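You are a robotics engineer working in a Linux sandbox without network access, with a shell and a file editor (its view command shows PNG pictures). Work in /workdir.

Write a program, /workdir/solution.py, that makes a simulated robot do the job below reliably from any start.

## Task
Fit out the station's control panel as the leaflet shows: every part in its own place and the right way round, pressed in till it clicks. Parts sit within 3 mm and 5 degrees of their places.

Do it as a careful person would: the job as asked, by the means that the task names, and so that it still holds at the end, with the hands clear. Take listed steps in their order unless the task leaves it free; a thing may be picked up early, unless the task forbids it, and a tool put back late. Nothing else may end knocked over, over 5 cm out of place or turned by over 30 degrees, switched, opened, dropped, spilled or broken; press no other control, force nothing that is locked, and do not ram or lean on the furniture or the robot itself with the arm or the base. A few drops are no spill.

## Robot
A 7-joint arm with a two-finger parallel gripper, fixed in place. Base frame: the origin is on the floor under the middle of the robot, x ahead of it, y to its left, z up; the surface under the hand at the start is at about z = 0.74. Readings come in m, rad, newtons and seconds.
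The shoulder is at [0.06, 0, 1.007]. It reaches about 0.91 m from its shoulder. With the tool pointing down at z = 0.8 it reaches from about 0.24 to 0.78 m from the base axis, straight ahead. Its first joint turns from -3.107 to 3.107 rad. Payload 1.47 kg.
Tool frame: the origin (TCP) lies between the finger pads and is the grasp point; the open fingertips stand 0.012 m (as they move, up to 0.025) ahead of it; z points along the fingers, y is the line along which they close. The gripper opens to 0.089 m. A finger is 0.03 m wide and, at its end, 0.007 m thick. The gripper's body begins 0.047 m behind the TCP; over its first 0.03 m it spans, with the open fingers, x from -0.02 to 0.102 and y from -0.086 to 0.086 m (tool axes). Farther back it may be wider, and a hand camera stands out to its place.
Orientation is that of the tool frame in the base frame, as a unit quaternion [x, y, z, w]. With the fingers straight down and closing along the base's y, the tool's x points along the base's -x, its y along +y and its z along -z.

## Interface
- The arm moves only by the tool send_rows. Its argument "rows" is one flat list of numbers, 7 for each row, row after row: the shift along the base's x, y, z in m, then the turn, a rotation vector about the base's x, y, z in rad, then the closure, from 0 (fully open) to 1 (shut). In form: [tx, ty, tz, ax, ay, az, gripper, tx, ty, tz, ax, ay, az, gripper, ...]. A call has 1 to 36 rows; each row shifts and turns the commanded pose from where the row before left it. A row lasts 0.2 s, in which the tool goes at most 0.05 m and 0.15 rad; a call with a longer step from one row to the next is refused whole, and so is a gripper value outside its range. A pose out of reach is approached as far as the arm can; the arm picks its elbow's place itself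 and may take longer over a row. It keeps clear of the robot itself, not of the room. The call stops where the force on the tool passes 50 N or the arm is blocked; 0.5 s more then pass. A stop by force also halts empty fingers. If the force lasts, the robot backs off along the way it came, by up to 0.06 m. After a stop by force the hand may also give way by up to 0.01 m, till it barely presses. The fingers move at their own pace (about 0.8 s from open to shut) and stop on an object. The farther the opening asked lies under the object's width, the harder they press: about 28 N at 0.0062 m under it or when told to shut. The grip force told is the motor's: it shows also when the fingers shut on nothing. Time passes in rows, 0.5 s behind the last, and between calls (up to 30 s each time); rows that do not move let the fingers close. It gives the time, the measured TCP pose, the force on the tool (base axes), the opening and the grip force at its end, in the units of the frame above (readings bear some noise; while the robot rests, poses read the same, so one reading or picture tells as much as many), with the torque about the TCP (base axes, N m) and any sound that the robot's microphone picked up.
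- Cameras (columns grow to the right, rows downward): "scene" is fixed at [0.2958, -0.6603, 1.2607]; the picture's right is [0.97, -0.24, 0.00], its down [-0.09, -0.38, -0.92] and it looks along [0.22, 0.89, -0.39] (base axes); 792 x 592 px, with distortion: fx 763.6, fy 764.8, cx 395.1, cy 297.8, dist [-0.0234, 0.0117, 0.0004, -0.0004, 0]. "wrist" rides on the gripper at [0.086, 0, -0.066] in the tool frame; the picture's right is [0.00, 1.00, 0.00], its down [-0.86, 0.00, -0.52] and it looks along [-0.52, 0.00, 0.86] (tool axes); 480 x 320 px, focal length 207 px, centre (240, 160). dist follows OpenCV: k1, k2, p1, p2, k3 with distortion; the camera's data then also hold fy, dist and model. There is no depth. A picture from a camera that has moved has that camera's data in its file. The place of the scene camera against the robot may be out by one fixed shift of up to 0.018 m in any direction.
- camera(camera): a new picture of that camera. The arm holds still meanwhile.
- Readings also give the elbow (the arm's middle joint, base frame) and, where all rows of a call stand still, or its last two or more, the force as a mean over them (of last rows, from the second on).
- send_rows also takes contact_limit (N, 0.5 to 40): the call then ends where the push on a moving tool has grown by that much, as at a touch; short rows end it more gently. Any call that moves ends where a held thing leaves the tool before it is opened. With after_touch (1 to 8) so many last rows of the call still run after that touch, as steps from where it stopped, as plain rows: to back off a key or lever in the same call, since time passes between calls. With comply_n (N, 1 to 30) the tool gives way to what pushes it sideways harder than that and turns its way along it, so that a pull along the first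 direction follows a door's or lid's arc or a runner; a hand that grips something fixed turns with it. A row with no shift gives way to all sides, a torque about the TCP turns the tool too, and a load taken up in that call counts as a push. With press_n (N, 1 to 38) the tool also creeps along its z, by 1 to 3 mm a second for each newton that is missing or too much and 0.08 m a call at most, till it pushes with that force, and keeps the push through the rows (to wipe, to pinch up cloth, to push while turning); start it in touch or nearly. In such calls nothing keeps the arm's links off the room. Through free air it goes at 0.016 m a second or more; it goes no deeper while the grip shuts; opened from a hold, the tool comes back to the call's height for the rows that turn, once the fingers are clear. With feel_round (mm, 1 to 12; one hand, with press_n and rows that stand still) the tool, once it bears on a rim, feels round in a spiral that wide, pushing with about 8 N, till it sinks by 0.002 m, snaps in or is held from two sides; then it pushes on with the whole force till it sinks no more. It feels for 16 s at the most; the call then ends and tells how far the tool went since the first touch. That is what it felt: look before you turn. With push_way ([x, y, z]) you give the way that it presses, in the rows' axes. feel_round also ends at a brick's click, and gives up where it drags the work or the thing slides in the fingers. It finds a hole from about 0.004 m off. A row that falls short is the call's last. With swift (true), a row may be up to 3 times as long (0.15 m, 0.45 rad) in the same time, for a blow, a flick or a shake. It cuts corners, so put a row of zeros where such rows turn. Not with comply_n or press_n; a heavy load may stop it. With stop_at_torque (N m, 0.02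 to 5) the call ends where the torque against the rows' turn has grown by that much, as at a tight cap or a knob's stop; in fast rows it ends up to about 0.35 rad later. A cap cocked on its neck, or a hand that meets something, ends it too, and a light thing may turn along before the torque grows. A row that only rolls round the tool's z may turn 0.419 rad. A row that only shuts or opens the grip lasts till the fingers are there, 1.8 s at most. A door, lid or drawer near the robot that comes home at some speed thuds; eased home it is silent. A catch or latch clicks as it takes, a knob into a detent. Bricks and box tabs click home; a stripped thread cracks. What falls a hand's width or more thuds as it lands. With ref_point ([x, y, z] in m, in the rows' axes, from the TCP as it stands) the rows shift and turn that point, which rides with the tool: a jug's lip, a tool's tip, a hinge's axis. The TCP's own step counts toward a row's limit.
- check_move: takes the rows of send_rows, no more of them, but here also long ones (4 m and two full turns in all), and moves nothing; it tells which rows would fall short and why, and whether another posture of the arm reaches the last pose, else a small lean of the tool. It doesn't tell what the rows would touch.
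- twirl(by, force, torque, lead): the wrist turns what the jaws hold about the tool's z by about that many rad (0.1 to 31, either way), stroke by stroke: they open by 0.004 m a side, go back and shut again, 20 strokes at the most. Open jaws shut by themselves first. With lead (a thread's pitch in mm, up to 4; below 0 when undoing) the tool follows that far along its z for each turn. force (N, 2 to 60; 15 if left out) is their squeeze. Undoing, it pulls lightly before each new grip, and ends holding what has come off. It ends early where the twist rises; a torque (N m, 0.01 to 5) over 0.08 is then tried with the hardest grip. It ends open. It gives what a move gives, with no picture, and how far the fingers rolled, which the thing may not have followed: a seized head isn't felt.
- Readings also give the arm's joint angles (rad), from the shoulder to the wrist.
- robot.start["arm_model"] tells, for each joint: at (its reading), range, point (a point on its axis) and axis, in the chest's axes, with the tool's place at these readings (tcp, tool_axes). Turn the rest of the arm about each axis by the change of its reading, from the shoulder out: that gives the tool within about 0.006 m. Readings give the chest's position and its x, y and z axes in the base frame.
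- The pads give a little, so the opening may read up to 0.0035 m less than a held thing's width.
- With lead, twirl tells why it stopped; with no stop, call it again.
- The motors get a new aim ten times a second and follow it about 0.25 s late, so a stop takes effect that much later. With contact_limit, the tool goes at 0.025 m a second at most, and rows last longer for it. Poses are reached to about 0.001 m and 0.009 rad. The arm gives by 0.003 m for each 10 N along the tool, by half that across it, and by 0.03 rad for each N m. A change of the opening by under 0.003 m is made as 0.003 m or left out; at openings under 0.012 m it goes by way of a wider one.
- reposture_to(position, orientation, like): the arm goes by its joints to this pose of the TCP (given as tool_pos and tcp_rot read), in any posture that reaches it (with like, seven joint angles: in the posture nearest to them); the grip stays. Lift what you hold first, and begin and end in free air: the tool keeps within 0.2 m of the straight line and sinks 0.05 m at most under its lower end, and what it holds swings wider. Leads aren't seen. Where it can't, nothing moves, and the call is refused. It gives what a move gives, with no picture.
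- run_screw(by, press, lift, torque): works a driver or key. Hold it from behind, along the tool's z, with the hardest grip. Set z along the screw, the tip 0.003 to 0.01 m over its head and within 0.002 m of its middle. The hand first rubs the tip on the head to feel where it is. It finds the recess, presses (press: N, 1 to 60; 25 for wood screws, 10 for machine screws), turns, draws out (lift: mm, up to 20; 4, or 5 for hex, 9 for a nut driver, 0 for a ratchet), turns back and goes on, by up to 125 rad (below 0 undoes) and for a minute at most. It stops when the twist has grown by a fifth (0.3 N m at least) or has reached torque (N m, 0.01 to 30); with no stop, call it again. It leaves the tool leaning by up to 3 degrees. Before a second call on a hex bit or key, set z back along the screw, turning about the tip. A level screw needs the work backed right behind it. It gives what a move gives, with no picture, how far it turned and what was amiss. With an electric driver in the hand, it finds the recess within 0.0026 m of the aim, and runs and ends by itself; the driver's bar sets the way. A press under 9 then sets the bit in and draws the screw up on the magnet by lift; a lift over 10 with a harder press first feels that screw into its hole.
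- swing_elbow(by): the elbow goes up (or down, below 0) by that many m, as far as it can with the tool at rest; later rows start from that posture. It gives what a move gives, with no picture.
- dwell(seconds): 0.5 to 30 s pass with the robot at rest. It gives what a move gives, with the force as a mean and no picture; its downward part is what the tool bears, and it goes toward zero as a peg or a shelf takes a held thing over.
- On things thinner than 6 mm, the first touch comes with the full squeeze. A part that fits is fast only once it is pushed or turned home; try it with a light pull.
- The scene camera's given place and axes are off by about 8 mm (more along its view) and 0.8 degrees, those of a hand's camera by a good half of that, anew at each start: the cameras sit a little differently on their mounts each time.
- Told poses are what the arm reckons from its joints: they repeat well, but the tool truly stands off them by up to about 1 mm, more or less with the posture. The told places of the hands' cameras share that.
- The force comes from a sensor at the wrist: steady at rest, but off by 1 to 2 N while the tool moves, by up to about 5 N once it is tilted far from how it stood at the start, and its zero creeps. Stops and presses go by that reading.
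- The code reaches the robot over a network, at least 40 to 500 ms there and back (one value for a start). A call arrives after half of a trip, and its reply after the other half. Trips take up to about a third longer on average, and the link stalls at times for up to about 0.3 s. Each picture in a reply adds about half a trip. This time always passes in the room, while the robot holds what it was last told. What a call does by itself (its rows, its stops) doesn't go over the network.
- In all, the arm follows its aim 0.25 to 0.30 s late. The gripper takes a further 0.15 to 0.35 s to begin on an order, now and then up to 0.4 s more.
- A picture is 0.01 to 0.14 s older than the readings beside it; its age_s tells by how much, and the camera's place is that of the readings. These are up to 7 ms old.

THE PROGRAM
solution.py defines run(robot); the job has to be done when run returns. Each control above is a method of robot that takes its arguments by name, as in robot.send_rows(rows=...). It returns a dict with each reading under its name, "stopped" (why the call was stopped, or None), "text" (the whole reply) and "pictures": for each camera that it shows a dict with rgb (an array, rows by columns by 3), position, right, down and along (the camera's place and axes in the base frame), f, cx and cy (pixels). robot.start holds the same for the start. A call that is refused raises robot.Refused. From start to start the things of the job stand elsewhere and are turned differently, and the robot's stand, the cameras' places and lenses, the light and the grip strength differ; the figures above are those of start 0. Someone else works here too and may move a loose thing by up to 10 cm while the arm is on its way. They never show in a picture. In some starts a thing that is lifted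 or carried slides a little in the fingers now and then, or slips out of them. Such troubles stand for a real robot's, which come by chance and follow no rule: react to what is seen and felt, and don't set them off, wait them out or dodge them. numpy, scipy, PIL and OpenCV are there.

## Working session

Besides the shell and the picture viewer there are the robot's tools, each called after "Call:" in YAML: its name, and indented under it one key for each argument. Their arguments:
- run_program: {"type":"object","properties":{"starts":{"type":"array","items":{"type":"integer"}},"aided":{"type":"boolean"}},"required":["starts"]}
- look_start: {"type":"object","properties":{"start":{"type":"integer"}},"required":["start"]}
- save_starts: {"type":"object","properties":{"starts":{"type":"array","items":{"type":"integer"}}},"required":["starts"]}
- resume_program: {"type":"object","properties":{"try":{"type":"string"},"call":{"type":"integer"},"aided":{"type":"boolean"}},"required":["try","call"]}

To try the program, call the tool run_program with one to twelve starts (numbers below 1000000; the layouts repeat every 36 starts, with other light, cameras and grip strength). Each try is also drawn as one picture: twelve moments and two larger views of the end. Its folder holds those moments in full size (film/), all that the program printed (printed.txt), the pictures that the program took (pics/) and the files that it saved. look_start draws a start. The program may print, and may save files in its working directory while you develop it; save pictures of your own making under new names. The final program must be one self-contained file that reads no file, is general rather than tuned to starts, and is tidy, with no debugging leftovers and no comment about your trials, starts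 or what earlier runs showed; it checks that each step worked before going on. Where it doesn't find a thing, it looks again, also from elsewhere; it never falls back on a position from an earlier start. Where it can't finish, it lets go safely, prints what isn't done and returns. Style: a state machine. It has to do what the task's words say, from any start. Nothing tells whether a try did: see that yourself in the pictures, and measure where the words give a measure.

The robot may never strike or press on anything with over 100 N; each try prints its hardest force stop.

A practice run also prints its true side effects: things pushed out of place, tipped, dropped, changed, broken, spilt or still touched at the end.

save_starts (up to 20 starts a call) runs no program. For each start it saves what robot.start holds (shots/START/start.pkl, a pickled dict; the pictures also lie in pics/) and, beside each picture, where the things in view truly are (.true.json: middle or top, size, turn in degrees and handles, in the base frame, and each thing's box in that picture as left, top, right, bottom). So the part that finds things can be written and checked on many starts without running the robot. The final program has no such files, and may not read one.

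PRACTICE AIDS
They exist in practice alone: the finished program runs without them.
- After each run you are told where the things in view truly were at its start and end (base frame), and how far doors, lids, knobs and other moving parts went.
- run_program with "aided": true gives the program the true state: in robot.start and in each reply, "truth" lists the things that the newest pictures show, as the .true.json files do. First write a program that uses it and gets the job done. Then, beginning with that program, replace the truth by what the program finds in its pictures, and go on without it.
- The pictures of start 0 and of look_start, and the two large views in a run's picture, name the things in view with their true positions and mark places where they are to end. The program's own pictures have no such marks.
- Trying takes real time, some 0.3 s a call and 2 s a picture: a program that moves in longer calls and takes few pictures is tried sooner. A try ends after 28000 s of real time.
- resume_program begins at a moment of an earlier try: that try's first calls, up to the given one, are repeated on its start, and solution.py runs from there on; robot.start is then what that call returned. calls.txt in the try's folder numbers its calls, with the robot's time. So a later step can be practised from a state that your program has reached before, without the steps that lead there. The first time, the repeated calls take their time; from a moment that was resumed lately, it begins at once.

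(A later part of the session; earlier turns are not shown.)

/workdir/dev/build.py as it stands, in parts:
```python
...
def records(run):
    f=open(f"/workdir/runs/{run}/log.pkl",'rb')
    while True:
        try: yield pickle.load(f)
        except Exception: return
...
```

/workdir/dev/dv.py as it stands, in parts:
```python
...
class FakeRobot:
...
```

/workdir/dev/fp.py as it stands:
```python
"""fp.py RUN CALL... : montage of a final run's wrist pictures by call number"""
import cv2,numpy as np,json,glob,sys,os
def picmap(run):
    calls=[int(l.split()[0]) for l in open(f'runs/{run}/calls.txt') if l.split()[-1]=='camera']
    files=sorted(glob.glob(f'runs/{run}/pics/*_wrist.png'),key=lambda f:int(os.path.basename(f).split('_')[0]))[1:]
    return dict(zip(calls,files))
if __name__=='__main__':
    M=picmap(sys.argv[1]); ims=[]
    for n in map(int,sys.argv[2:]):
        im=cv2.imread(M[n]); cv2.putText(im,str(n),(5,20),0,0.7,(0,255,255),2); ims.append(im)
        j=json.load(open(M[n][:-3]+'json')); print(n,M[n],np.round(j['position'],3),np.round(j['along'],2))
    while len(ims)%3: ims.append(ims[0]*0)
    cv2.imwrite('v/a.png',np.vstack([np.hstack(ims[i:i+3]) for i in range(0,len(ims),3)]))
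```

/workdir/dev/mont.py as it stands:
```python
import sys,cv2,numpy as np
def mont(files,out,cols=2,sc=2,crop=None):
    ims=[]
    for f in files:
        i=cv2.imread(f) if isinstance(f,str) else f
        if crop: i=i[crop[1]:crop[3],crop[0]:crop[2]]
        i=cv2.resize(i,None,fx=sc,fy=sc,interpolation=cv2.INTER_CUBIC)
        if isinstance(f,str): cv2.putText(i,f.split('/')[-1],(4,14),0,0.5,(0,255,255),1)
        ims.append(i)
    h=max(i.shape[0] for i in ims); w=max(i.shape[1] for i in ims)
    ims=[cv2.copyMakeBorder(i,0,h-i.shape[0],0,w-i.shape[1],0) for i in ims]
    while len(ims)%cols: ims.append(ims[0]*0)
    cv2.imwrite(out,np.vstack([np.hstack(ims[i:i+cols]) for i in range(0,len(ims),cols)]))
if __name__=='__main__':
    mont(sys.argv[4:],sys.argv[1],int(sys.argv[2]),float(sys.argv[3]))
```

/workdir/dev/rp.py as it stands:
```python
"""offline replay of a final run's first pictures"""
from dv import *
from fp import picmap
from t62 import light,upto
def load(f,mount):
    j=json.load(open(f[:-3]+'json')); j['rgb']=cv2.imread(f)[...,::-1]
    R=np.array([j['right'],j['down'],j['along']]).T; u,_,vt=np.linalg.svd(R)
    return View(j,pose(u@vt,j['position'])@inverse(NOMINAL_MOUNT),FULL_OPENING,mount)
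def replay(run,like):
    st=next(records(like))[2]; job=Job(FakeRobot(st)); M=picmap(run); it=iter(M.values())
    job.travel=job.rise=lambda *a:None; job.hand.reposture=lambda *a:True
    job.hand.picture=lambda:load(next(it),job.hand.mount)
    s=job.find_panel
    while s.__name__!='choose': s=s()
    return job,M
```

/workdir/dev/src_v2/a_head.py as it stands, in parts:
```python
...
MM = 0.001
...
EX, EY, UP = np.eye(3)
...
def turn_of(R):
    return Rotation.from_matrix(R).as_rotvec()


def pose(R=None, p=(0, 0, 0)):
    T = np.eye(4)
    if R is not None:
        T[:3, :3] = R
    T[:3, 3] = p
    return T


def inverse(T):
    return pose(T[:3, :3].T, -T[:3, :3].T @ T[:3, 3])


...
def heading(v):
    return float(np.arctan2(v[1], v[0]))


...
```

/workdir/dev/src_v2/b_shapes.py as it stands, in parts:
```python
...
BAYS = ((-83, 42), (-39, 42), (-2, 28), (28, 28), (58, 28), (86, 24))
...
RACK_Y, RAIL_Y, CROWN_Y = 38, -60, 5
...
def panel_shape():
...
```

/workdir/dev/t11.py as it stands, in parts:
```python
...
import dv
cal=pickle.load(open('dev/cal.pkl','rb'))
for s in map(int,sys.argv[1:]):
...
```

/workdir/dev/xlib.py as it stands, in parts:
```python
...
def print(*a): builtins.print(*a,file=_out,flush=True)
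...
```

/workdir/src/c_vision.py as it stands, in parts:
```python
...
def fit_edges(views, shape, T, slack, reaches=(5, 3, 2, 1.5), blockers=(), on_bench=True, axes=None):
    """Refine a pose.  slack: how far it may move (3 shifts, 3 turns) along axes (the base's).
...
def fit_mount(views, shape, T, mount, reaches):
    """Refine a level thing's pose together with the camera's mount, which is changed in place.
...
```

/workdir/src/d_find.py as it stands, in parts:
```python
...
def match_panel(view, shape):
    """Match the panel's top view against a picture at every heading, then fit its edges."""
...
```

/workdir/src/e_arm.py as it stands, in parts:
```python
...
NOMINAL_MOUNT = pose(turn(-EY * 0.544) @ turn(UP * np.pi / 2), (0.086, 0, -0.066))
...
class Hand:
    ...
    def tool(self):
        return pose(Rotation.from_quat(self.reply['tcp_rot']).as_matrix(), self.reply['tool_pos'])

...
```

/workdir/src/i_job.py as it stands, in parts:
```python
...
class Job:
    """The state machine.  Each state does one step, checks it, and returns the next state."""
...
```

View /workdir/v/a.png

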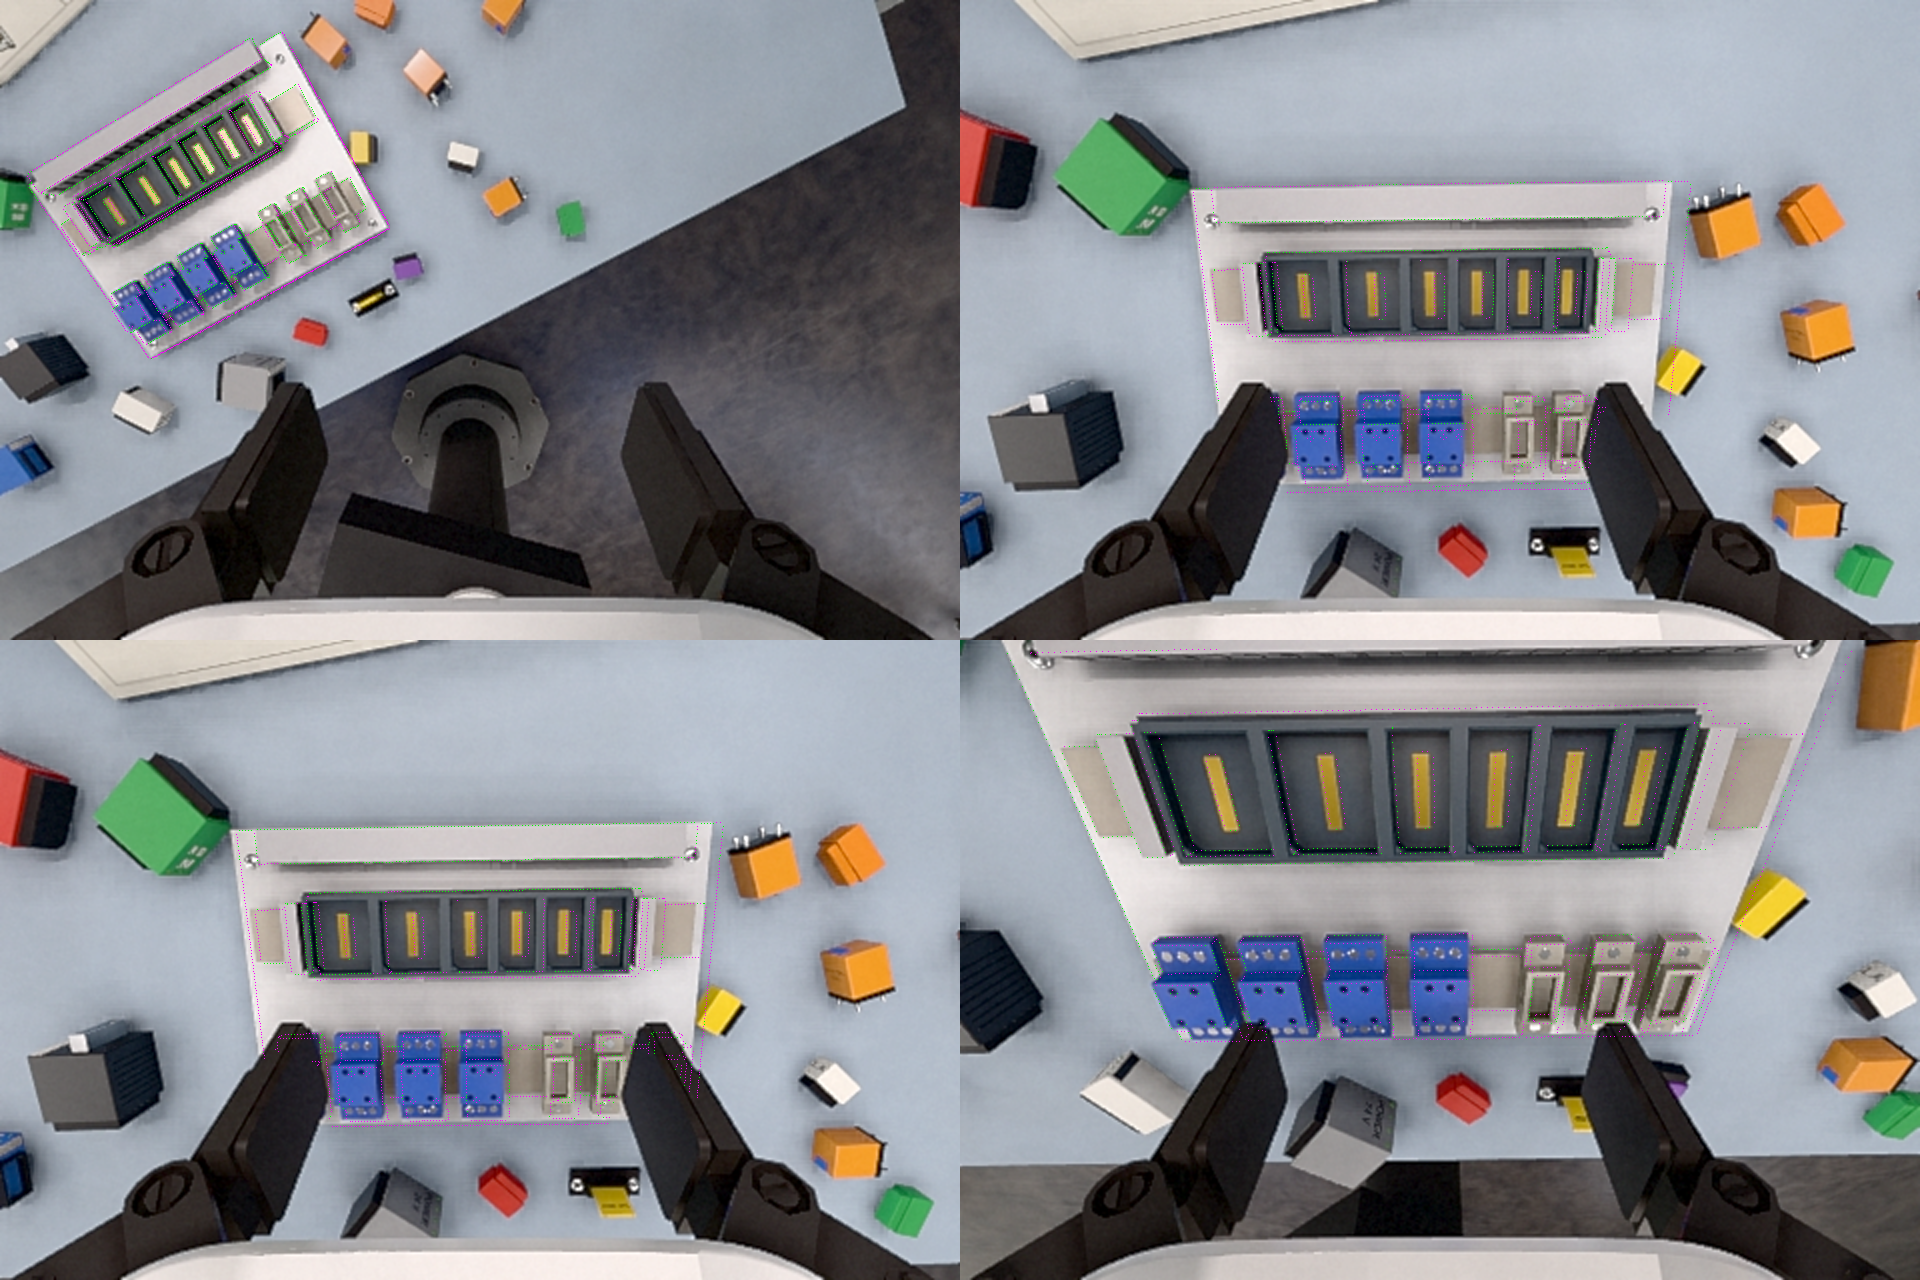

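```bash
cd /workdir && cat > dev/t71.py <<'EOF'
from rp import *
import dv
run=sys.argv[1]
st=next(records('032_start109'))[2]; job=Job(FakeRobot(st)); M=picmap(run); m=job.hand.mount; sh=job.scene.panel_shape
views=[load(f,m) for f in list(M.values())[:13]]
print([v.f for v in views[:2]])
T0,score=match_panel(views[0],sh)
def show(T,share):
    d=inverse(NOMINAL_MOUNT)@m
    print('share %.2f'%share,'mount',1000*d[:3,3],np.degrees(turn_of(d[:3,:3])),'panel',T[:3,3],np.degrees(heading(T[:3,0])))
for dz in (-24,-16,-8,0,8,16):
    t=time.time()
    m[:]=NOMINAL_MOUNT@pose(None,UP*dz*MM)
    T,sh_=fit_edges(views[:1], sh, T0, (0.02, 0.02, 1e-6, 1e-6, 1e-6, 0.1), (4, 3, 2, 1.5))
    T,share=fit_mount(views[:8],sh,T,m,(8, 6, 5, 4, 3, 3)); print(dz,round(sh_,2),end=' '); show(T,share)
    T,share=fit_mount(views[1:],sh,T,m,(6, 4, 3, 2, 2, 1.5)); print('   ',end=' '); show(T,share); print(time.time()-t)
EOF
python dev/t71.py 034_start137
```

```text
[207.1, 207.1]
-24 0.39 share 0.58 mount [  2.2092   5.8078 -11.7043] [ 0.4124  0.1733 -0.1142] panel [0.5025 0.4318 0.74  ] -45.09702837176214
    share 0.86 mount [ 1.1029  3.9486 -8.6357] [-0.2916  0.2688 -0.1088] panel [0.5006 0.4313 0.7398] -44.947709219760895
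1.723496913909912
-16 0.62 share 0.85 mount [ 1.2168  3.892  -8.5747] [-0.3493  0.2774 -0.0837] panel [0.5006 0.4309 0.74  ] -44.96576497101334
    share 0.86 mount [ 1.1029  3.9488 -8.6351] [-0.2915  0.2688 -0.1089] panel [0.5006 0.4313 0.7398] -44.94772688086323
1.7106220722198486
-8 0.86 share 0.85 mount [ 1.2188  3.8949 -8.5681] [-0.3505  0.277  -0.0833] panel [0.5006 0.4309 0.74  ] -44.96609949937481
    share 0.86 mount [ 1.1029  3.9488 -8.635 ] [-0.2915  0.2688 -0.1089] panel [0.5006 0.4313 0.7398] -44.94773152679664
1.6984889507293701
0 0.69 share 0.60 mount [ 3.7386 -7.706  -7.8638] [-0.3902 -0.269  -0.1727] panel [0.5111 0.4353 0.74  ] -45.011432380706346
    share 0.41 mount [ 4.167  -5.5386 -8.7482] [-0.1768 -0.0909 -0.1488] panel [0.5102 0.4352 0.7381] -44.99607370137532
1.6824657917022705
8 0.47 share 0.53 mount [ 9.5857 -8.6589 -4.0947] [ 0.0252 -0.5785  0.07  ] panel [0.517  0.4316 0.74  ] -45.40661967956942
    share 0.36 mount [11.6888 -7.051  -7.7165] [-0.2326 -0.8119  0.202 ] panel [0.5155 0.43   0.7423] -45.36496691617684
1.6973388195037842
16 0.46 share 0.46 mount [  3.9852 -13.3556   2.7511] [-0.1841 -1.2272 -0.7996] panel [0.5112 0.4408 0.74  ] -44.76077645625255
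    share 0.28 mount [  4.061  -12.6473   2.0714] [ 0.046  -1.2416 -0.855 ] panel [0.5111 0.4414 0.7386] -44.69444072239041
1.6545207500457764
```

```bash
cd /workdir && cat dev/build.py dev/wrap.py | head -120; sed -n 1,169p src/e_arm.py
```

```text
"""build.py dev [stop] | resume RUN CALL [STATE] [stop] | final"""
import sys,glob,re,pickle,base64
src=''.join(open(f).read() for f in sorted(glob.glob('/workdir/src/*.py')))
def records(run):
    f=open(f"/workdir/runs/{run}/log.pkl",'rb')
    while True:
        try: yield pickle.load(f)
        except Exception: return
if __name__=='__main__':
    mode=sys.argv[1]
    if mode=='final':
        src=re.sub(r'(?m)^ *(note|mark)\(.*\n','',src).replace(' as trouble:',':')
    else:
        first,res,stop=0,None,0
        if mode=='resume':
            R=list(records(sys.argv[2])); first=int(sys.argv[3])
            st=[r for r in R if r[0]=='state' and r[1]==first and (len(sys.argv)<5 or sys.argv[4] in('-',r[2]))][0]
            res=base64.b64encode(pickle.dumps(dict(st[3],state=st[2],start=R[0][2]))).decode()
            if len(sys.argv)>5: stop=int(sys.argv[5])
        elif len(sys.argv)>2: stop=int(sys.argv[2])
        import os; drops={int(a[:-1]):a[-1] for a in os.environ.get('DROPS','').split()}
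        src+=f'\n_DROPS={drops}; _CHANCE={os.environ.get("CHANCE",1)}; _SEED={os.environ.get("SEED",0)}; _FIRST={first}; _STOP={stop}; _RESUME={res!r}\n'+open('/workdir/dev/wrap.py').read()
    compile(src,'s','exec'); open('/workdir/solution.py','w').write(src)


# ================= development harness
import pickle as _pk, time as _tm, traceback as _tb, base64 as _b64
_out=open('out.txt','w'); _log=open('log.pkl','wb'); _N=[_FIRST]; _T0=_tm.time(); _CLK=[0]
def _f(x):
    if isinstance(x,(float,np.floating)): return f'{x:.4g}' if abs(x)<0.1 else f'{x:.2f}'
    if isinstance(x,(tuple,list,np.ndarray)): return '['+' '.join(_f(y) if not isinstance(y,(float,np.floating)) else f'{round(float(y),3):g}' for y in x)+']'
    return str(x)
def note(*a): print('   ',*map(_f,a),file=_out,flush=True)
def _snap(job):
    s=job.scene; P=s.parts
    return dict(parts=[{k:v for k,v in vars(p).items() if k not in('shape','host','solid','seat','depth','name','colour')} for p in P],
        scene={k:getattr(s,k) for k in('panel','leaflet','holder','bench','gain','shunned')},mount=job.hand.mount.copy(),closure=job.hand.closure,aim=job.hand.aim,
        job={k:v for k,v in vars(job).items() if k not in('hand','arm','scene','planner','views','move')},
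        move=job.move and (P.index(job.move.part),tuple(job.move.grasp),job.move.place),reply={k:v for k,v in job.hand.reply.items() if k not in('pictures','truth')})
def _restore(job,d):
    job.scene.card.lie='stowed'
    for p,v in zip(job.scene.parts,d['parts']): vars(p).update(v)
    vars(job.scene).update(d['scene']); job.hand.mount[:]=d['mount']; job.hand.closure=d['closure']; vars(job).update(d['job']); job.hand.reply=d['reply']; job.hand.aim=d['aim']
    if d['move']: job.move=Move(job.scene.parts[d['move'][0]],Grasp(*d['move'][1]),d['move'][2])
def mark(job,state):
    _NOW[:]=job,state.__name__
    print(f'#{_N[0]} {state.__name__} t={_CLK[0]:.0f} real={_tm.time()-_T0:.0f}',file=_out,flush=True)
    _pk.dump(('state',_N[0],state.__name__,_snap(job)),_log); _log.flush()
    if _STOP and state.__name__=='choose' and sum(p.fitted for p in job.scene.parts)>=_STOP: raise SystemExit
_NOW=[None,None]; _follow=Hand.follow
def _follow_or_drop(self,legs,**o):
    job,state=_NOW; k=job.move and job.scene.parts.index(job.move.part)
    if job.held is not None and state=='align' and k in _DROPS and not o and len(legs)>1 and len(legs[-2][0])>3:
        chain=legs[-2][0]; rng=np.random.default_rng([k,_SEED,int(1e4*abs(job.scene.panel[0,3]))])
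        at=np.array([carry(inverse(job.scene.panel)@T@job.held,job.move.part.shape.middle) for T in chain])
        over=np.flatnonzero((np.abs(at[:,0])<0.165)&(np.abs(at[:,1])<0.115)) if _DROPS[k]=='p' else np.arange(1,3)
        n=max(1,rng.choice(over))
        if _DROPS.pop(k)=='p' and rng.random()>_CHANCE: return _follow(self,legs,**o)
        _follow(self,legs[:-2]+[(chain[:n],0.035)])
        self.set_opening(job.move.grasp.width+0.01); self.send([np.r_[0,0,0,rng.normal(0,0.04,3).clip(-.08,.08)]]*3)
        note('TEST DROP',job.move.part.name,at[n-1]); raise Fault('test drop')
    return _follow(self,legs,**o)
Hand.follow=_follow_or_drop
class _Rob:
    def __init__(s,r): s.r=r; s.start=r.start; s.Refused=r.Refused; s.job=None
    def __getattr__(s,name):
        def f(**k):
            _N[0]+=1; r=getattr(s.r,name)(**k); _CLK[0]=r.get('clock',_CLK[0])
            if name=='camera':
                _pk.dump(('pic',_N[0],r['pictures'],_snap(s.job),r.get('truth')),_log); _log.flush()
            else: _pk.dump(('call',_N[0],name,k,{a:b for a,b in r.items() if a not in('pictures','truth')}),_log)
            if r.get('heard') and r['heard']!='snap': note('SOUND',r['heard'])
            return r
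        return f
def run(robot):
    rob=_Rob(robot); snap=_RESUME and _pk.loads(_b64.b64decode(_RESUME))
    if snap: rob.start=snap['start']
    _pk.dump(('start',0,{k:v for k,v in rob.start.items() if k!='pictures'}),_log)
    job=rob.job=Job(rob); state='find_panel'
    if snap: _restore(job,snap); state=snap['state']
    try: job.run(getattr(job,state))
    except SystemExit: pass
    except Exception: print(_tb.format_exc(),file=_out,flush=True); raise
    finally: _log.flush()


# ---------------------------------------------------------------- the arm

EASY_LOW = np.array([-2.1, -1.9, 0, 0.25, -2.0, 0.35, -2.65])
EASY_HIGH = np.array([1.72, 1.9, 0, 3.0, 2.0, 2.8, 2.65])
FULL_OPENING = 0.0888
NOMINAL_MOUNT = pose(turn(-EY * 0.544) @ turn(UP * np.pi / 2), (0.086, 0, -0.066))


class Arm:
    """Kinematics for many poses at once, kept to easy postures: elbow up, wrist unflipped."""

    def __init__(self, start):
        model, chest = start['arm_model'], np.array(start['chest axes']).T
        self.rest = np.array(model['at'])
        self.axes = unit(np.array(model['axis']) @ chest.T)
        self.points = np.array(model['point']) @ chest.T + start['chest position']
        self.tool = pose(Rotation.from_matrix(chest @ np.array(model['tool_axes']).T).as_matrix(),
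                         chest @ model['tcp'] + start['chest position'])
        self.shoulder = self.points[0]
        self.skew = np.cross(np.eye(3), self.axes[:, None])

    def forward(self, postures):
        """Tool poses, and a point on each joint's axis and its direction."""
        n = len(postures)
        R, t = np.tile(np.eye(3), (n, 1, 1)), np.zeros((n, 3))
        points, axes = np.empty((n, 7, 3)), np.empty((n, 7, 3))
        for i, K in enumerate(self.skew):
            angle = (postures[:, i] - self.rest[i])[:, None, None]
            points[:, i], axes[:, i] = R @ self.points[i] + t, R @ self.axes[i]
            R = R @ (np.eye(3) + np.sin(angle) * K + (1 - np.cos(angle)) * K @ K)
            t = points[:, i] - R @ self.points[i]
        frames = np.tile(np.eye(4), (n, 1, 1))
        frames[:, :3, :3], frames[:, :3, 3] = R, t
        return frames @ self.tool, points, axes

    def solve(self, tools):
        """Postures for tool poses, and whether each one reaches its pose."""
        tools = np.asarray(tools)
        wrist = tools[:, :3, 3] - 0.25 * tools[:, :3, 2] - self.shoulder
        q = np.tile([0, 0.2, 0, 1.5, 0, 1.3, 0], (len(tools), 1))
        q[:, 0] = np.arctan2(wrist[:, 1], wrist[:, 0])
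        spin = np.arctan2(tools[:, 1, 0] + tools[:, 0, 1], tools[:, 0, 0] - tools[:, 1, 1])
        q[:, 6] = wrap(q[:, 0] - spin)
        for _ in range(14):
            now, points, axes = self.forward(q)
            twist = Rotation.from_matrix(tools[:, :3, :3] @ now[:, :3, :3].transpose(0, 2, 1)).as_rotvec()
            error = np.c_[tools[:, :3, 3] - now[:, :3, 3], 0.3 * twist]
            J = np.concatenate([np.cross(axes, now[:, None, :3, 3] - points), 0.3 * axes], 2)
            J[:, 2] = 0
            step = np.linalg.solve(J @ J.transpose(0, 2, 1) + 1e-4 * np.eye(7), J @ error[..., None])[..., 0]
            q = np.clip(q + step / np.maximum(1, 2 * np.abs(step).max(1))[:, None], EASY_LOW, EASY_HIGH)
        return q, np.linalg.norm(error, axis=1) < 0.3 * MM


def strain(postures):
    """A cost that grows as a posture nears the bounds of the easy ones."""
    room = np.minimum(postures - EASY_LOW, EASY_HIGH - postures)[:, 3:]
    return np.sum(np.maximum(1 - room / [0.4, 0.9, 0.5, 0.7], 0) ** 2, 1)


def pointing_down(yaw, lean=0.0):
    """Tool axes with x at this heading; a lean above zero raises the camera's side."""
    return turn(UP * yaw) @ np.diag([1.0, -1, -1]) @ turn(EY * lean)


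def viewing(target, distance, yaw, lean):
    """The tool pose from which the wrist camera has the target a little above its picture's middle."""
    R = pointing_down(yaw, lean)
    return pose(R, target - R @ carry(NOMINAL_MOUNT, distance * unit(np.array([0, -0.15, 1]))))


class Fault(Exception):
    """A move did not end where it should."""


class Hand:
    """Moves the tool and takes pictures.  aim is the commanded pose, averaged from the scattering readings."""

    def __init__(self, robot):
        self.robot, self.reply = robot, robot.start
        self.closure = 0.0
        self.mount = NOMINAL_MOUNT.copy()
        self.aim, self.readings, self.clicked = self.tool, 1, False

    @property
    def tool(self):
        return pose(Rotation.from_quat(self.reply['tcp_rot']).as_matrix(), self.reply['tool_pos'])

    @property
    def opening(self):
        return self.reply['gripper_width']

    @property
    def posture(self):
        return np.array(self.reply['joint angles'])

    def send(self, steps, **options):
        rows = [float(v) for step in steps for v in (*step, self.closure)]
        self.reply = self.robot.send_rows(rows=rows, **options)
        heard = str(self.reply.get('heard'))
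        self.clicked = (self.clicked or 'snap' in heard or 'click' in heard) and 'pop' not in heard
        for step in steps:
            self.aim = pose(turn(step[3:]) @ self.aim[:3, :3], self.aim[:3, 3] + step[:3])
        if self.reply['stopped'] or 'press_n' in options or gap_between(self.aim, self.tool)[0] > 3 * MM:
            self.aim, self.readings = self.tool, 0
        elif np.any(steps):
            self.readings = min(self.readings + 1, 8)
            self.aim = blend(self.aim, self.tool, 1 / self.readings)
        return self.reply

    def rest(self, rows=1, **options):
        return self.send([np.zeros(6)] * rows, **options)

    def set_opening(self, opening):
        """Takes effect with the next rows."""
        self.closure = float(np.clip(1 - opening / FULL_OPENING, 0, 1))

    def follow(self, legs, **options):
        """Go through the legs, each a list of poses and the longest row in m.  Tells why it stopped, if it did."""
        steps, at = [], self.aim
        for poses, stride in legs:
            for T in paced([at] + list(poses), stride):
                steps.append(np.r_[T[:3, 3] - at[:3, 3], turn_of(T[:3, :3] @ at[:3, :3].T)])
                at = T
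        steps += [np.zeros(6)] * 2
        for first in range(0, len(steps), 36):
            if self.send(steps[first:first + 36], **options)['stopped']:
                break
        return self.reply['stopped']

    def straight(self, goal, stride, **options):
        return self.follow([([goal], stride)], **options)

    def reposture(self, T, posture):
        try:
            self.reply = self.robot.reposture_to(position=T[:3, 3].tolist(), like=posture.tolist(),
                                                 orientation=Rotation.from_matrix(T[:3, :3]).as_quat().tolist())
        except self.robot.Refused:
            return False
        self.aim, self.readings = self.tool, 0
        return not self.reply['stopped'] and not self.rest(2)['stopped']

    def lift_elbow(self):
        """The elbow strays sideways as the arm works; the plans count on it being up."""
        for _ in range(5):
            if abs(self.posture[2]) > 0.5:
                self.reply = self.robot.swing_elbow(by=0.3)

    def picture(self):
        return View(self.robot.camera(camera='wrist')['pictures']['wrist'], self.tool, self.opening, self.mount)


def blend(A, B, s):
    return pose(turn(s * turn_of(B[:3, :3] @ A[:3, :3].T)) @ A[:3, :3], A[:3, 3] + s * (B[:3, 3] - A[:3, 3]))


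def paced(poses, stride):
    """The ends of the rows along a chain of poses, easing in and out."""
    sizes = [max(d / stride, a / min(0.14, 6 * stride)) for d, a in map(gap_between, poses, poses[1:])]
    along = np.r_[0, np.cumsum(sizes)]
    weights = np.ones(1)
    while weights.sum() < along[-1]:
        k = np.arange(len(weights) + 1)
        weights = np.minimum(1, 0.45 * (1 + np.minimum(k, k[::-1])))
    places = np.interp(np.cumsum(weights) / weights.sum() * along[-1], along, np.arange(len(poses)))
    whole = np.minimum(places.astype(int), len(poses) - 2)
    return [blend(poses[i], poses[i + 1], s - i) for i, s in zip(whole, places)]
```

```bash
cd /workdir && python dev/build.py dev -1 && tail -c 300 solution.py
```

```text
art.items() if k!='pictures'}),_log)
    job=rob.job=Job(rob); state='find_panel'
    if snap: _restore(job,snap); state=snap['state']
    try: job.run(getattr(job,state))
    except SystemExit: pass
    except Exception: print(_tb.format_exc(),file=_out,flush=True); raise
    finally: _log.flush()
```

Call:
run_program:
  starts: [137]

```text
start 137: the program ran to its end; ended at 167 s after 81 calls; force stops 0; side effects: none; picture: runs/035_start137/film.png
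truly, at the start (base frame, m): power module middle [0.328, 0.346, 0.761], turned 99.0 degrees; processor module middle [0.277, 0.576, 0.761], turned -131.0 degrees; input module middle [0.444, 0.647, 0.754], turned 1.0 degrees; output module middle [0.385, 0.727, 0.754], turned -66.0 degrees; analogue module middle [0.137, 0.6, 0.754], turned 134.0 degrees; end module middle [0.249, 0.466, 0.752], turned 166.0 degrees; orange terminal block middle [0.736, 0.314, 0.748], turned 174.0 degrees; green terminal block middle [0.604, 0.061, 0.748], turned 121.0 degrees; red terminal block middle [0.399, 0.3, 0.748], turned 0.0 degrees; blue terminal block middle [0.841, 0.128, 0.748], turned 31.0 degrees; memory card middle [0.456, 0.244, 0.76], turned -45.0 degrees; plug-in relay middle [0.693, 0.352, 0.751], turned -114.0 degrees; plug-in relay middle [0.691, 0.245, 0.751], turned 65.0 degrees; plug-in relay middle [0.778, 0.192, 0.751], turned 161.0 degrees; plug-in relay middle [0.606, 0.136, 0.751], turned 137.0 degrees; purple fuse carrier middle [0.503, 0.216, 0.747], turned 32.0 degrees
truly, at the end (base frame, m): power module middle [0.328, 0.346, 0.761], turned 99.0 degrees; processor module middle [0.277, 0.576, 0.761], turned -131.0 degrees; input module middle [0.444, 0.647, 0.754], turned 1.0 degrees; output module middle [0.385, 0.727, 0.754], turned -66.0 degrees; analogue module middle [0.137, 0.6, 0.754], turned 134.0 degrees; end module middle [0.249, 0.466, 0.752], turned 166.0 degrees; orange terminal block middle [0.736, 0.314, 0.748], turned 174.0 degrees; green terminal block middle [0.604, 0.061, 0.748], turned 121.0 degrees; red terminal block middle [0.399, 0.3, 0.748], turned 0.0 degrees; blue terminal block middle [0.841, 0.128, 0.748],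 turned 31.0 degrees; memory card middle [0.456, 0.244, 0.76], turned -45.0 degrees; plug-in relay middle [0.693, 0.352, 0.751], turned -114.0 degrees; plug-in relay middle [0.691, 0.245, 0.751], turned 65.0 degrees; plug-in relay middle [0.778, 0.192, 0.751], turned 161.0 degrees; plug-in relay middle [0.606, 0.136, 0.751], turned 137.0 degrees; purple fuse carrier middle [0.503, 0.216, 0.747], turned 32.0 degrees
```

```bash
cd /workdir && python dev/build.py final; cat runs/035_start137/out.txt | cut -c1-200 | head -40; head -85 runs/034_start137/calls.txt | awk '{printf "%s:%s ",$1,$4}'
```

```text
#0 find_panel t=0 real=0
    panel [0.505 0.43 0.74] 0.68
#4 survey t=7 real=5
    travel 1 [0.001 0.007] [0.92 0.3 0.54 1.94 -0.26 0.61 0.18]
    travel 1 [0.001 0.007] [0.85 0.5 0.36 1.74 -0.36 0.44 0.23]
    travel 1 [0 0.006] [0.65 -0.18 0.46 2.46 0.16 0.49 -0.12]
    travel 1 [0.001 0.005] [0.5 0.37 0.3 1.82 -0.18 0.62 0.11]
    travel 1 [0.001 0.003] [0.26 -0.14 0.18 2.44 0.05 0.49 -0.04]
    travel 1 [0 0.004] [0.29 0.49 0.08 1.71 -0.08 0.44 0.05]
    travel 1 [0 0.004] [0.08 0.36 -0 1.81 0 0.62 -0.01]
    survey 0.59
#23 find_leaflet t=42 real=22
    leaflet 5897.39 1.00 [-0.019 0.238 0.005] 0.14
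#23 calibrate t=42 real=24
    travel 1 [0.001 0.002] [0.72 0.57 -0.04 1.55 0.03 1.02 1.59]
    travel 1 [0 0.005] [1.19 0.69 -0.12 1.42 -0.38 1.18 2.01]
    travel 1 [0.001 0.005] [0.56 0.55 0.26 1.6 -0.17 1.01 0.1]
    travel 1 [0 0.005] [-0.03 0.81 0.68 1.43 -0.04 1.13 -1.77]
    travel 1 [0 0.003] [0.7 0.56 0.2 1.57 -0.12 1.02 -1.53]
    calibrate 0.43 [0.508 0.437 0.738]
#34 find_panel t=66 real=36
    panel [0.514 0.409 0.74] 0.48
#38 survey t=76 real=41
    travel 1 [0.001 0.004] [0.74 0.35 0.7 1.92 -0.38 0.62 0.26]
    travel 1 [0 0.011] [0.86 0.48 0.31 1.75 -0.27 0.44 0.17]
    travel 1 [0.001 0.005] [0.7 -0.18 0.38 2.47 0.14 0.49 -0.1]
    travel 1 [0.001 0.005] [0.52 0.34 0.23 1.85 -0.12 0.62 0.08]
    travel 1 [0 0.004] [0.3 -0.18 0.09 2.48 0.04 0.49 -0.02]
    travel 1 [0.001 0.003] [0.31 0.45 0.01 1.78 -0.01 0.41 0.01]
    travel 1 [0 0.003] [0.11 0.31 -0.09 1.88 0.05 0.6 -0.04]
    survey 0.30
#53 find_panel t=107 real=57
    panel [0.498 0.434 0.74] 0.70
#57 survey t=116 real=62
    travel 1 [0.002 0.004] [1.19 0.28 0.27 1.93 -0.13 0.59 0.09]
    travel 1 [0.001 0.009] [1.09 0.47 0.11 1.75 -0.12 0.42 0.08]
    travel 1 [0 0.004] [0.97 -0.16 0.14 2.46 0.05 0.49 -0.04]
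    travel 1 [0 0.006] [0.81 0.34 -0.04 1.84 0.02 0.61 -0.02]
    travel 1 [0 0.006] [0.61 -0.16 -0.17 2.46 -0.05 0.49 0.04]
    travel 1 [0 0.003] [0.53 0.48 -0.18 1.74 0.17 0.43 -0.11]
1:send_rows 2:reposture_to 3:send_rows 4:camera 5:send_rows 6:camera 7:swing_elbow 8:swing_elbow 9:swing_elbow 10:swing_elbow 11:swing_elbow 12:send_rows 13:camera 14:send_rows 15:camera 16:send_rows 17:camera 18:send_rows 19:camera 20:send_rows 21:camera 22:send_rows 23:camera 24:send_rows 25:camera 26:send_rows 27:camera 28:send_rows 29:camera 30:send_rows 31:camera 32:swing_elbow 33:send_rows 34:camera 35:send_rows 36:camera 37:send_rows 38:camera 39:send_rows 40:camera 41:send_rows 42:send_rows 43:send_rows 44:send_rows 45:camera 46:send_rows 47:send_rows 48:send_rows 49:send_rows 50:send_rows 51:camera 52:send_rows 53:camera 54:send_rows 55:send_rows 56:send_rows 57:send_rows 58:camera 59:send_rows 60:camera 61:send_rows 62:send_rows 63:send_rows 64:send_rows 65:send_rows 66:send_rows 67:send_rows 68:send_rows 69:camera 70:send_rows 71:camera 72:send_rows 73:send_rows 74:send_rows 75:send_rows 76:send_rows 77:send_rows 78:send_rows 79:send_rows 80:camera 81:send_rows 82:send_rows 83:send_rows 84:send_rows 85:send_rows 
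```

```bash
cd /workdir && tail -12 runs/035_start137/out.txt | cut -c1-200; cat > dev/t72.py <<'EOF'
from rp import *
run='034_start137'
st=next(records('032_start109'))[2]; job=Job(FakeRobot(st)); M=picmap(run); m=job.hand.mount; sh=job.scene.panel_shape
views=[load(f,m) for f in list(M.values())[:13]]
T0,score=match_panel(views[0],sh)
m[:]=NOMINAL_MOUNT@pose(None,UP*-8*MM)
T,_=fit_edges(views[:1], sh, T0, (0.02, 0.02, 1e-6, 1e-6, 1e-6, 0.1), (4, 3, 2, 1.5))
T,share=fit_mount(views[:8],sh,T,m,(8, 6, 5, 4, 3, 3))
T,share=fit_mount(views[1:],sh,T,m,(6, 4, 3, 2, 2, 1.5)); print(share)
for c,f in list(M.items())[13:110]:
    v=load(f,m); p=1000*(inverse(T)@v.tool)[:3,3]
    if abs(p[0])<150 and abs(p[1])<100 and p[2]<110: print(c,np.round(p,1),np.round(v.tool[:3,2],2))
print(BAYS,RACK_Y)
EOF
python dev/t72.py
```

```text
    flat? relay 2 [0.682 0.226 0.751] [1 0 0] 1.83 0.76
    flat? relay 3 [0.621 0.121 0.751] [1 0 0] 2.50 0.85
    flat? relay 4 [0.799 0.186 0.751] [1 0 0] 2.10 0.82
    flat? terminal block of the power module [0.725 0.315 0.747] [1 0 0] 2.86 0.86
    flat? terminal block of the input module [0.598 0.071 0.747] [1 0 0] 2.78 0.89
    flat? terminal block of the output module [0.411 0.3 0.748] [1 0 0] 2.84 0.89
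    flat? terminal block of the analogue module [0.851 0.134 0.747] [1 0 0] 2.78 0.85
    holder [0.457 0.245 0.74] 0.66 [2.543 0.003] [2.272 0.001]
    flat? purple fuse carrier [0.513 0.223 0.747] [1 0 0] 2.31 0.93
    flat? yellow fuse carrier [0.61 0.28 0.747] [1 0 0] 2.65 0.88
    flat? white fuse carrier [0.616 0.19 0.747] [1 0 0] 2.17 0.79
#81 choose t=166 real=102
0.8645100180624812
58 [-80.9  41.9  95.2] [ 0.  0. -1.]
60 [-80.3  40.8  85.2] [ 0.  0. -1.]
69 [-79.7  40.8  95. ] [ 0.  0. -1.]
71 [-79.9  40.8  84.9] [ 0.   -0.01 -1.  ]
91 [-79.8  40.9  99.7] [ 0. -0. -1.]
93 [-80.1  41.3  89.2] [ 0. -0. -1.]
102 [-80.9  41.6 100.1] [ 0. -0. -1.]
104 [-79.9  40.5  89.6] [ 0. -0. -1.]
124 [-78.7  40.9 101.1] [ 0. -0. -1.]
126 [-79.1  40.7  90.2] [ 0. -0. -1.]
135 [-80.2  40.9 101. ] [ 0. -0. -1.]
137 [-79.9  39.9  90.8] [ 0.01 -0.   -1.  ]
157 [-78.9  41.5  99.1] [ 0.  0. -1.]
159 [-79.2  40.6  89.2] [ 0. -0. -1.]
168 [-79.1  41.5 100.3] [ 0. -0. -1.]
170 [-79.9  40.9  89.6] [ 0. -0. -1.]
190 [-80.3  40.7 101.3] [-0.  0. -1.]
192 [-80.4  39.7  91.2] [-0.  0. -1.]
201 [-80.4  40.5 100.5] [ 0.01  0.   -1.  ]
203 [-79.4  40.6  90.1] [ 0.01  0.   -1.  ]
223 [-79.8  41.4  99.1] [ 0. -0. -1.]
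225 [-79.6  40.5  88.9] [ 0. -0. -1.]
234 [-79.9  40.6  99.5] [ 0.   -0.01 -1.  ]
236 [-79.8  40.7  89.4] [ 0.01 -0.01 -1.  ]
256 [-79.8  41.4  99.9] [ 0. -0. -1.]
258 [-80.2  40.4  89.3] [ 0. -0. -1.]
267 [-78.9  41.  100.3] [ 0.   -0.01 -1.  ]
269 [-79.2  40.6  89.5] [ 0.   -0.01 -1.  ]
289 [-79.1  41.8 100.7] [ 0.   -0.01 -1.  ]
291 [-79.3  40.4  90.2] [ 0.   -0.01 -1.  ]
300 [-79.6  41.2 100.6] [ 0. -0. -1.]
302 [-79.6  40.   90.7] [ 0. -0. -1.]
350 [-35.6  41.4  97.8] [ 0. -0. -1.]
352 [-34.8  40.2  88.8] [ 0. -0. -1.]
361 [-35.5  41.1  97.5] [ 0.  0. -1.]
363 [-34.4  41.4  89.3] [ 0.  0. -1.]
383 [-35.6  41.9  98.3] [-0. -0. -1.]
385 [-35.5  40.6  89.5] [-0. -0. -1.]
394 [-35.1  41.5  97.9] [ 0. -0. -1.]
396 [-34.7  40.8  89.6] [ 0. -0. -1.]
420 [-35.5  41.3  99.8] [-0.  0. -1.]
422 [-36.3  40.5  90.8] [-0.  0. -1.]
431 [-35.5  40.9  99.2] [-0.    0.01 -1.  ]
433 [-35.4  40.5  90.5] [-0.  0. -1.]
453 [-36.   41.8  99.4] [ 0.   -0.01 -1.  ]
455 [-36.2  40.6  90.2] [ 0.   -0.01 -1.  ]
464 [-35.2  40.9  99. ] [ 0. -0. -1.]
466 [-35.6  40.6  90.5] [ 0. -0. -1.]
486 [-35.9  41.6  98.9] [-0.  0. -1.]
488 [-35.6  40.6  90.1] [-0.  0. -1.]
497 [-36.1  41.2  98.5] [ 0. -0. -1.]
499 [-36.8  40.7  90.3] [-0.  0. -1.]
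519 [-35.6  39.7  98.9] [ 0.   -0.01 -1.  ]
521 [-35.5  40.   90.9] [ 0.   -0.01 -1.  ]
530 [-35.4  41.1  99.3] [ 0.01 -0.   -1.  ]
532 [-35.4  41.2  90.8] [ 0.01 -0.   -1.  ]
((-83, 42), (-39, 42), (-2, 28), (28, 28), (58, 28), (86, 24)) 38
```

```bash
cd /workdir && nproc; free -g | head -2; cat > dev/t73.py <<'EOF'
from rp import *
import multiprocessing as mp
cv2.setNumThreads(1)
sh=panel_shape()
def one(run):
    try:
        M=picmap(run); m=NOMINAL_MOUNT.copy()
        views=[load(f,m) for f in list(M.values())[:13]]
        T0,score=match_panel(views[0],sh)
        if score<0.48: return run,None
        out=[]
        for dz in (0,-7,7,-14,14):
            m[:]=NOMINAL_MOUNT@pose(None,UP*dz*MM)
            T,s0=fit_edges(views[:1], sh, T0, (0.02, 0.02, 1e-6, 1e-6, 1e-6, 0.1), (4, 3, 2, 1.5))
            T,s1=fit_mount(views[:8],sh,T,m,(8, 6, 5, 4, 3, 3))
            T,s2=fit_mount(views[1:],sh,T,m,(6, 4, 3, 2, 2, 1.5))
            out.append((s2,s1,T,m.copy()))
        return run,(T0,score,out)
    except Exception as e: return run,repr(e)
if __name__=='__main__':
    runs=sorted(os.path.basename(d) for b in ('031','033','034') for d in glob.glob(f'runs/{b}_*'))
    with mp.Pool(2) as p: R=p.map(one,runs)
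    pickle.dump(R,open('dev/cal.pkl','wb'))
    for run,r in R:
        if not isinstance(r,tuple): print(run,r); continue
        b=max(r[2],key=lambda o:o[0]); d=inverse(NOMINAL_MOUNT)@b[3]
        print(run,'%.2f'%r[1],' '.join('%.2f/%.2f'%(o[1],o[0]) for o in r[2]),np.round(1000*d[:3,3],1),np.round(np.degrees(turn_of(d[:3,:3])),2),round(b[2][2,3],4))
EOF
OMP_NUM_THREADS=1 timeout 560 python dev/t73.py; grep -h "  calibrate" runs/0[12]*/out.txt runs/03*/out.txt | awk '{print $2}' | sort -n | uniq -c | tr '\n' ' '
```

```text
2
               total        used        free      shared  buff/cache   available
Mem:               3           0           3           0           0           3
031_start103 0.65 0.84/0.83 0.84/0.83 0.84/0.83 0.84/0.83 0.36/0.32 [-1.  -0.8 -9.7] [-0.14  0.17  0.09] 0.7397
031_start104 0.68 0.80/0.79 0.80/0.79 0.80/0.79 0.80/0.79 0.47/0.33 [ 2.6  0.2 -4.1] [ 0.2   0.27 -0.6 ] 0.7399
031_start105 0.82 0.85/0.84 0.85/0.84 0.85/0.84 0.85/0.84 0.85/0.84 [-1.8 -5.2 -5.6] [-0.01 -0.3  -0.19] 0.7408
031_start106 0.64 0.86/0.86 0.56/0.49 0.86/0.86 0.49/0.34 0.86/0.86 [ 0.3 -3.9  5.4] [0.2  0.11 0.31] 0.74
031_start107 0.72 0.84/0.80 0.84/0.80 0.84/0.80 0.84/0.80 0.56/0.64 [-0.2  2.3 -6.7] [ 0.28 -0.32 -0.22] 0.7415
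031_start108 0.71 0.84/0.83 0.84/0.83 0.84/0.83 0.84/0.83 0.57/0.83 [ 0.1 -1.1 -4.5] [-0.01 -0.27 -0.47] 0.74
031_start109 0.73 0.86/0.86 0.86/0.86 0.59/0.38 0.86/0.86 0.49/0.34 [-1.5  2.4 -6.6] [-0.22  0.2  -0.21] 0.7397
031_start110 0.73 0.81/0.80 0.81/0.80 0.81/0.80 0.60/0.80 0.81/0.80 [-3.   0.9  2.2] [-0.06 -0.29  0.07] 0.7403
031_start111 0.67 0.87/0.87 0.87/0.87 0.87/0.87 0.87/0.87 0.87/0.87 [-1.9 -0.6  3.7] [-0.29  0.16  0.32] 0.7398
031_start112 0.70 0.81/0.80 0.81/0.80 0.62/0.80 0.81/0.80 0.53/0.32 [3.2 2.7 1.7] [-0.39 -0.14 -0.19] 0.7393
031_start113 0.72 0.78/0.78 0.78/0.78 0.78/0.78 0.67/0.78 0.71/0.78 [-4.3 -1.9 -3.2] [ 0.38  0.43 -0.06] 0.7394
031_start114 0.71 0.88/0.86 0.88/0.86 0.88/0.86 0.87/0.86 0.74/0.86 [3.4 3.4 1. ] [ 0.35 -0.22 -0.12] 0.7398
033_start115 0.70 0.85/0.84 0.66/0.84 0.85/0.84 0.46/0.39 0.85/0.84 [ 3.4 -3.4  4.3] [ 0.02 -0.13  0.25] 0.74
033_start116 0.71 0.82/0.81 0.82/0.81 0.82/0.81 0.70/0.81 0.76/0.81 [-5.7 -0.4  1.2] [-0.03 -0.11 -0.53] 0.7401
033_start117 0.65 0.61/0.53 0.49/0.38 0.86/0.84 0.38/0.34 0.86/0.84 [ 4.6 -1.4 13.1] [-0.03  0.37  0.13] 0.7403
033_start118 0.72 0.84/0.84 0.84/0.84 0.84/0.84 0.69/0.84 0.84/0.84 [ 2.6 -0.8  2.2] [0.04 0.28 0.34] 0.7395
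033_start119 0.76 0.85/0.84 0.85/0.84 0.85/0.84 0.61/0.84 0.85/0.84 [ 4.7 -5.2  0.5] [ 0.14  0.1  -0.11] 0.74
033_start120 0.70 0.56/0.36 0.59/0.39 0.46/0.31 0.84/0.85 0.38/0.28 [  0.9   6.9 -13.1] [ 0.01  0.   -0.27] 0.7401
033_start121 0.74 0.83/0.82 0.83/0.82 0.68/0.82 0.83/0.82 0.35/0.29 [  1.   -2.3 -12.3] [-0.07  0.31 -0.15] 0.7403
033_start122 0.77 0.85/0.83 0.85/0.83 0.85/0.83 0.83/0.83 0.85/0.83 [-1.   1.  -0.9] [ 0.44 -0.35  0.28] 0.7397
033_start123 0.76 0.87/0.86 0.87/0.86 0.87/0.86 0.59/0.86 0.87/0.86 [ 3.2 -1.8  0.8] [-0.11  0.13 -0.08] 0.7406
033_start124 0.67 0.86/0.84 0.86/0.84 0.86/0.84 0.86/0.84 0.44/0.84 [ 2.1  1.9 -4.3] [0.14 0.01 0.3 ] 0.7407
033_start125 0.62 0.86/0.85 0.86/0.85 0.86/0.85 0.86/0.85 0.82/0.85 [-8.8  1.3 -4.7] [ 0.18 -0.14  0.14] 0.7409
033_start145 0.73 0.87/0.83 0.87/0.83 0.87/0.83 0.87/0.83 0.57/0.49 [ 1.6  2.5 -3.8] [0.17 0.25 0.29] 0.7411
034_start126 0.71 0.86/0.84 0.86/0.84 0.57/0.55 0.86/0.84 0.43/0.33 [ 0.3  6.4 -2.7] [-0.43  0.46 -0.41] 0.7405
034_start127 0.74 0.84/0.83 0.84/0.83 0.84/0.83 0.84/0.83 0.52/0.83 [ 0.5 -0.6 -3.8] [ 0.02 -0.07 -0.24] 0.7394
034_start128 0.73 0.79/0.79 0.79/0.79 0.79/0.79 0.79/0.79 0.39/0.39 [  0.3  -7.2 -10.5] [-0.11 -0.16  0.35] 0.74
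034_start129 0.68 0.85/0.84 0.85/0.84 0.85/0.84 0.81/0.84 0.79/0.84 [-0.1  0.4  2.5] [-0.18  0.13  0.06] 0.7396
034_start130 0.75 0.84/0.82 0.84/0.82 0.84/0.82 0.61/0.82 0.84/0.82 [ 0.2 -3.1 -1.1] [0.28 0.13 0.05] 0.7405
034_start131 0.67 0.77/0.76 0.77/0.76 0.77/0.76 0.39/0.31 0.77/0.76 [ 1.8 -3.   4.2] [-0.06 -0.04 -0.41] 0.7404
034_start132 0.73 0.87/0.86 0.59/0.46 0.87/0.86 0.45/0.38 0.87/0.86 [ 4.1 -4.9  5. ] [0.52 0.42 0.21] 0.7399
034_start133 0.69 0.87/0.86 0.87/0.86 0.87/0.86 0.53/0.53 0.81/0.86 [0.2 3.7 5.5] [-0.04  0.16  0.23] 0.7404
034_start134 0.73 0.86/0.87 0.86/0.87 0.87/0.87 0.87/0.87 0.54/0.87 [ 1.6 -1.3 -5.9] [0.49 0.12 0.26] 0.7399
034_start135 0.72 0.81/0.80 0.81/0.80 0.81/0.80 0.60/0.80 0.81/0.80 [ 2.6 -6.7 -1.9] [ 0.06 -0.15 -0.17] 0.7399
034_start136 0.70 0.83/0.80 0.83/0.80 0.83/0.80 0.47/0.35 0.83/0.80 [0.  1.7 4.8] [ 0.23 -0.14 -0.11] 0.7403
034_start137 0.68 0.60/0.41 0.85/0.86 0.56/0.36 0.85/0.86 0.49/0.32 [ 1.1  3.9 -8.6] [-0.29  0.27 -0.11] 0.7398
      1 0.43       3 0.75       3 0.76       7 0.77       1 0.78      10 0.79       1 0.80       5 0.81      10 0.82      11 0.83      17 0.84      11 0.85      12 0.86       6 0.87       1 0.88 
```

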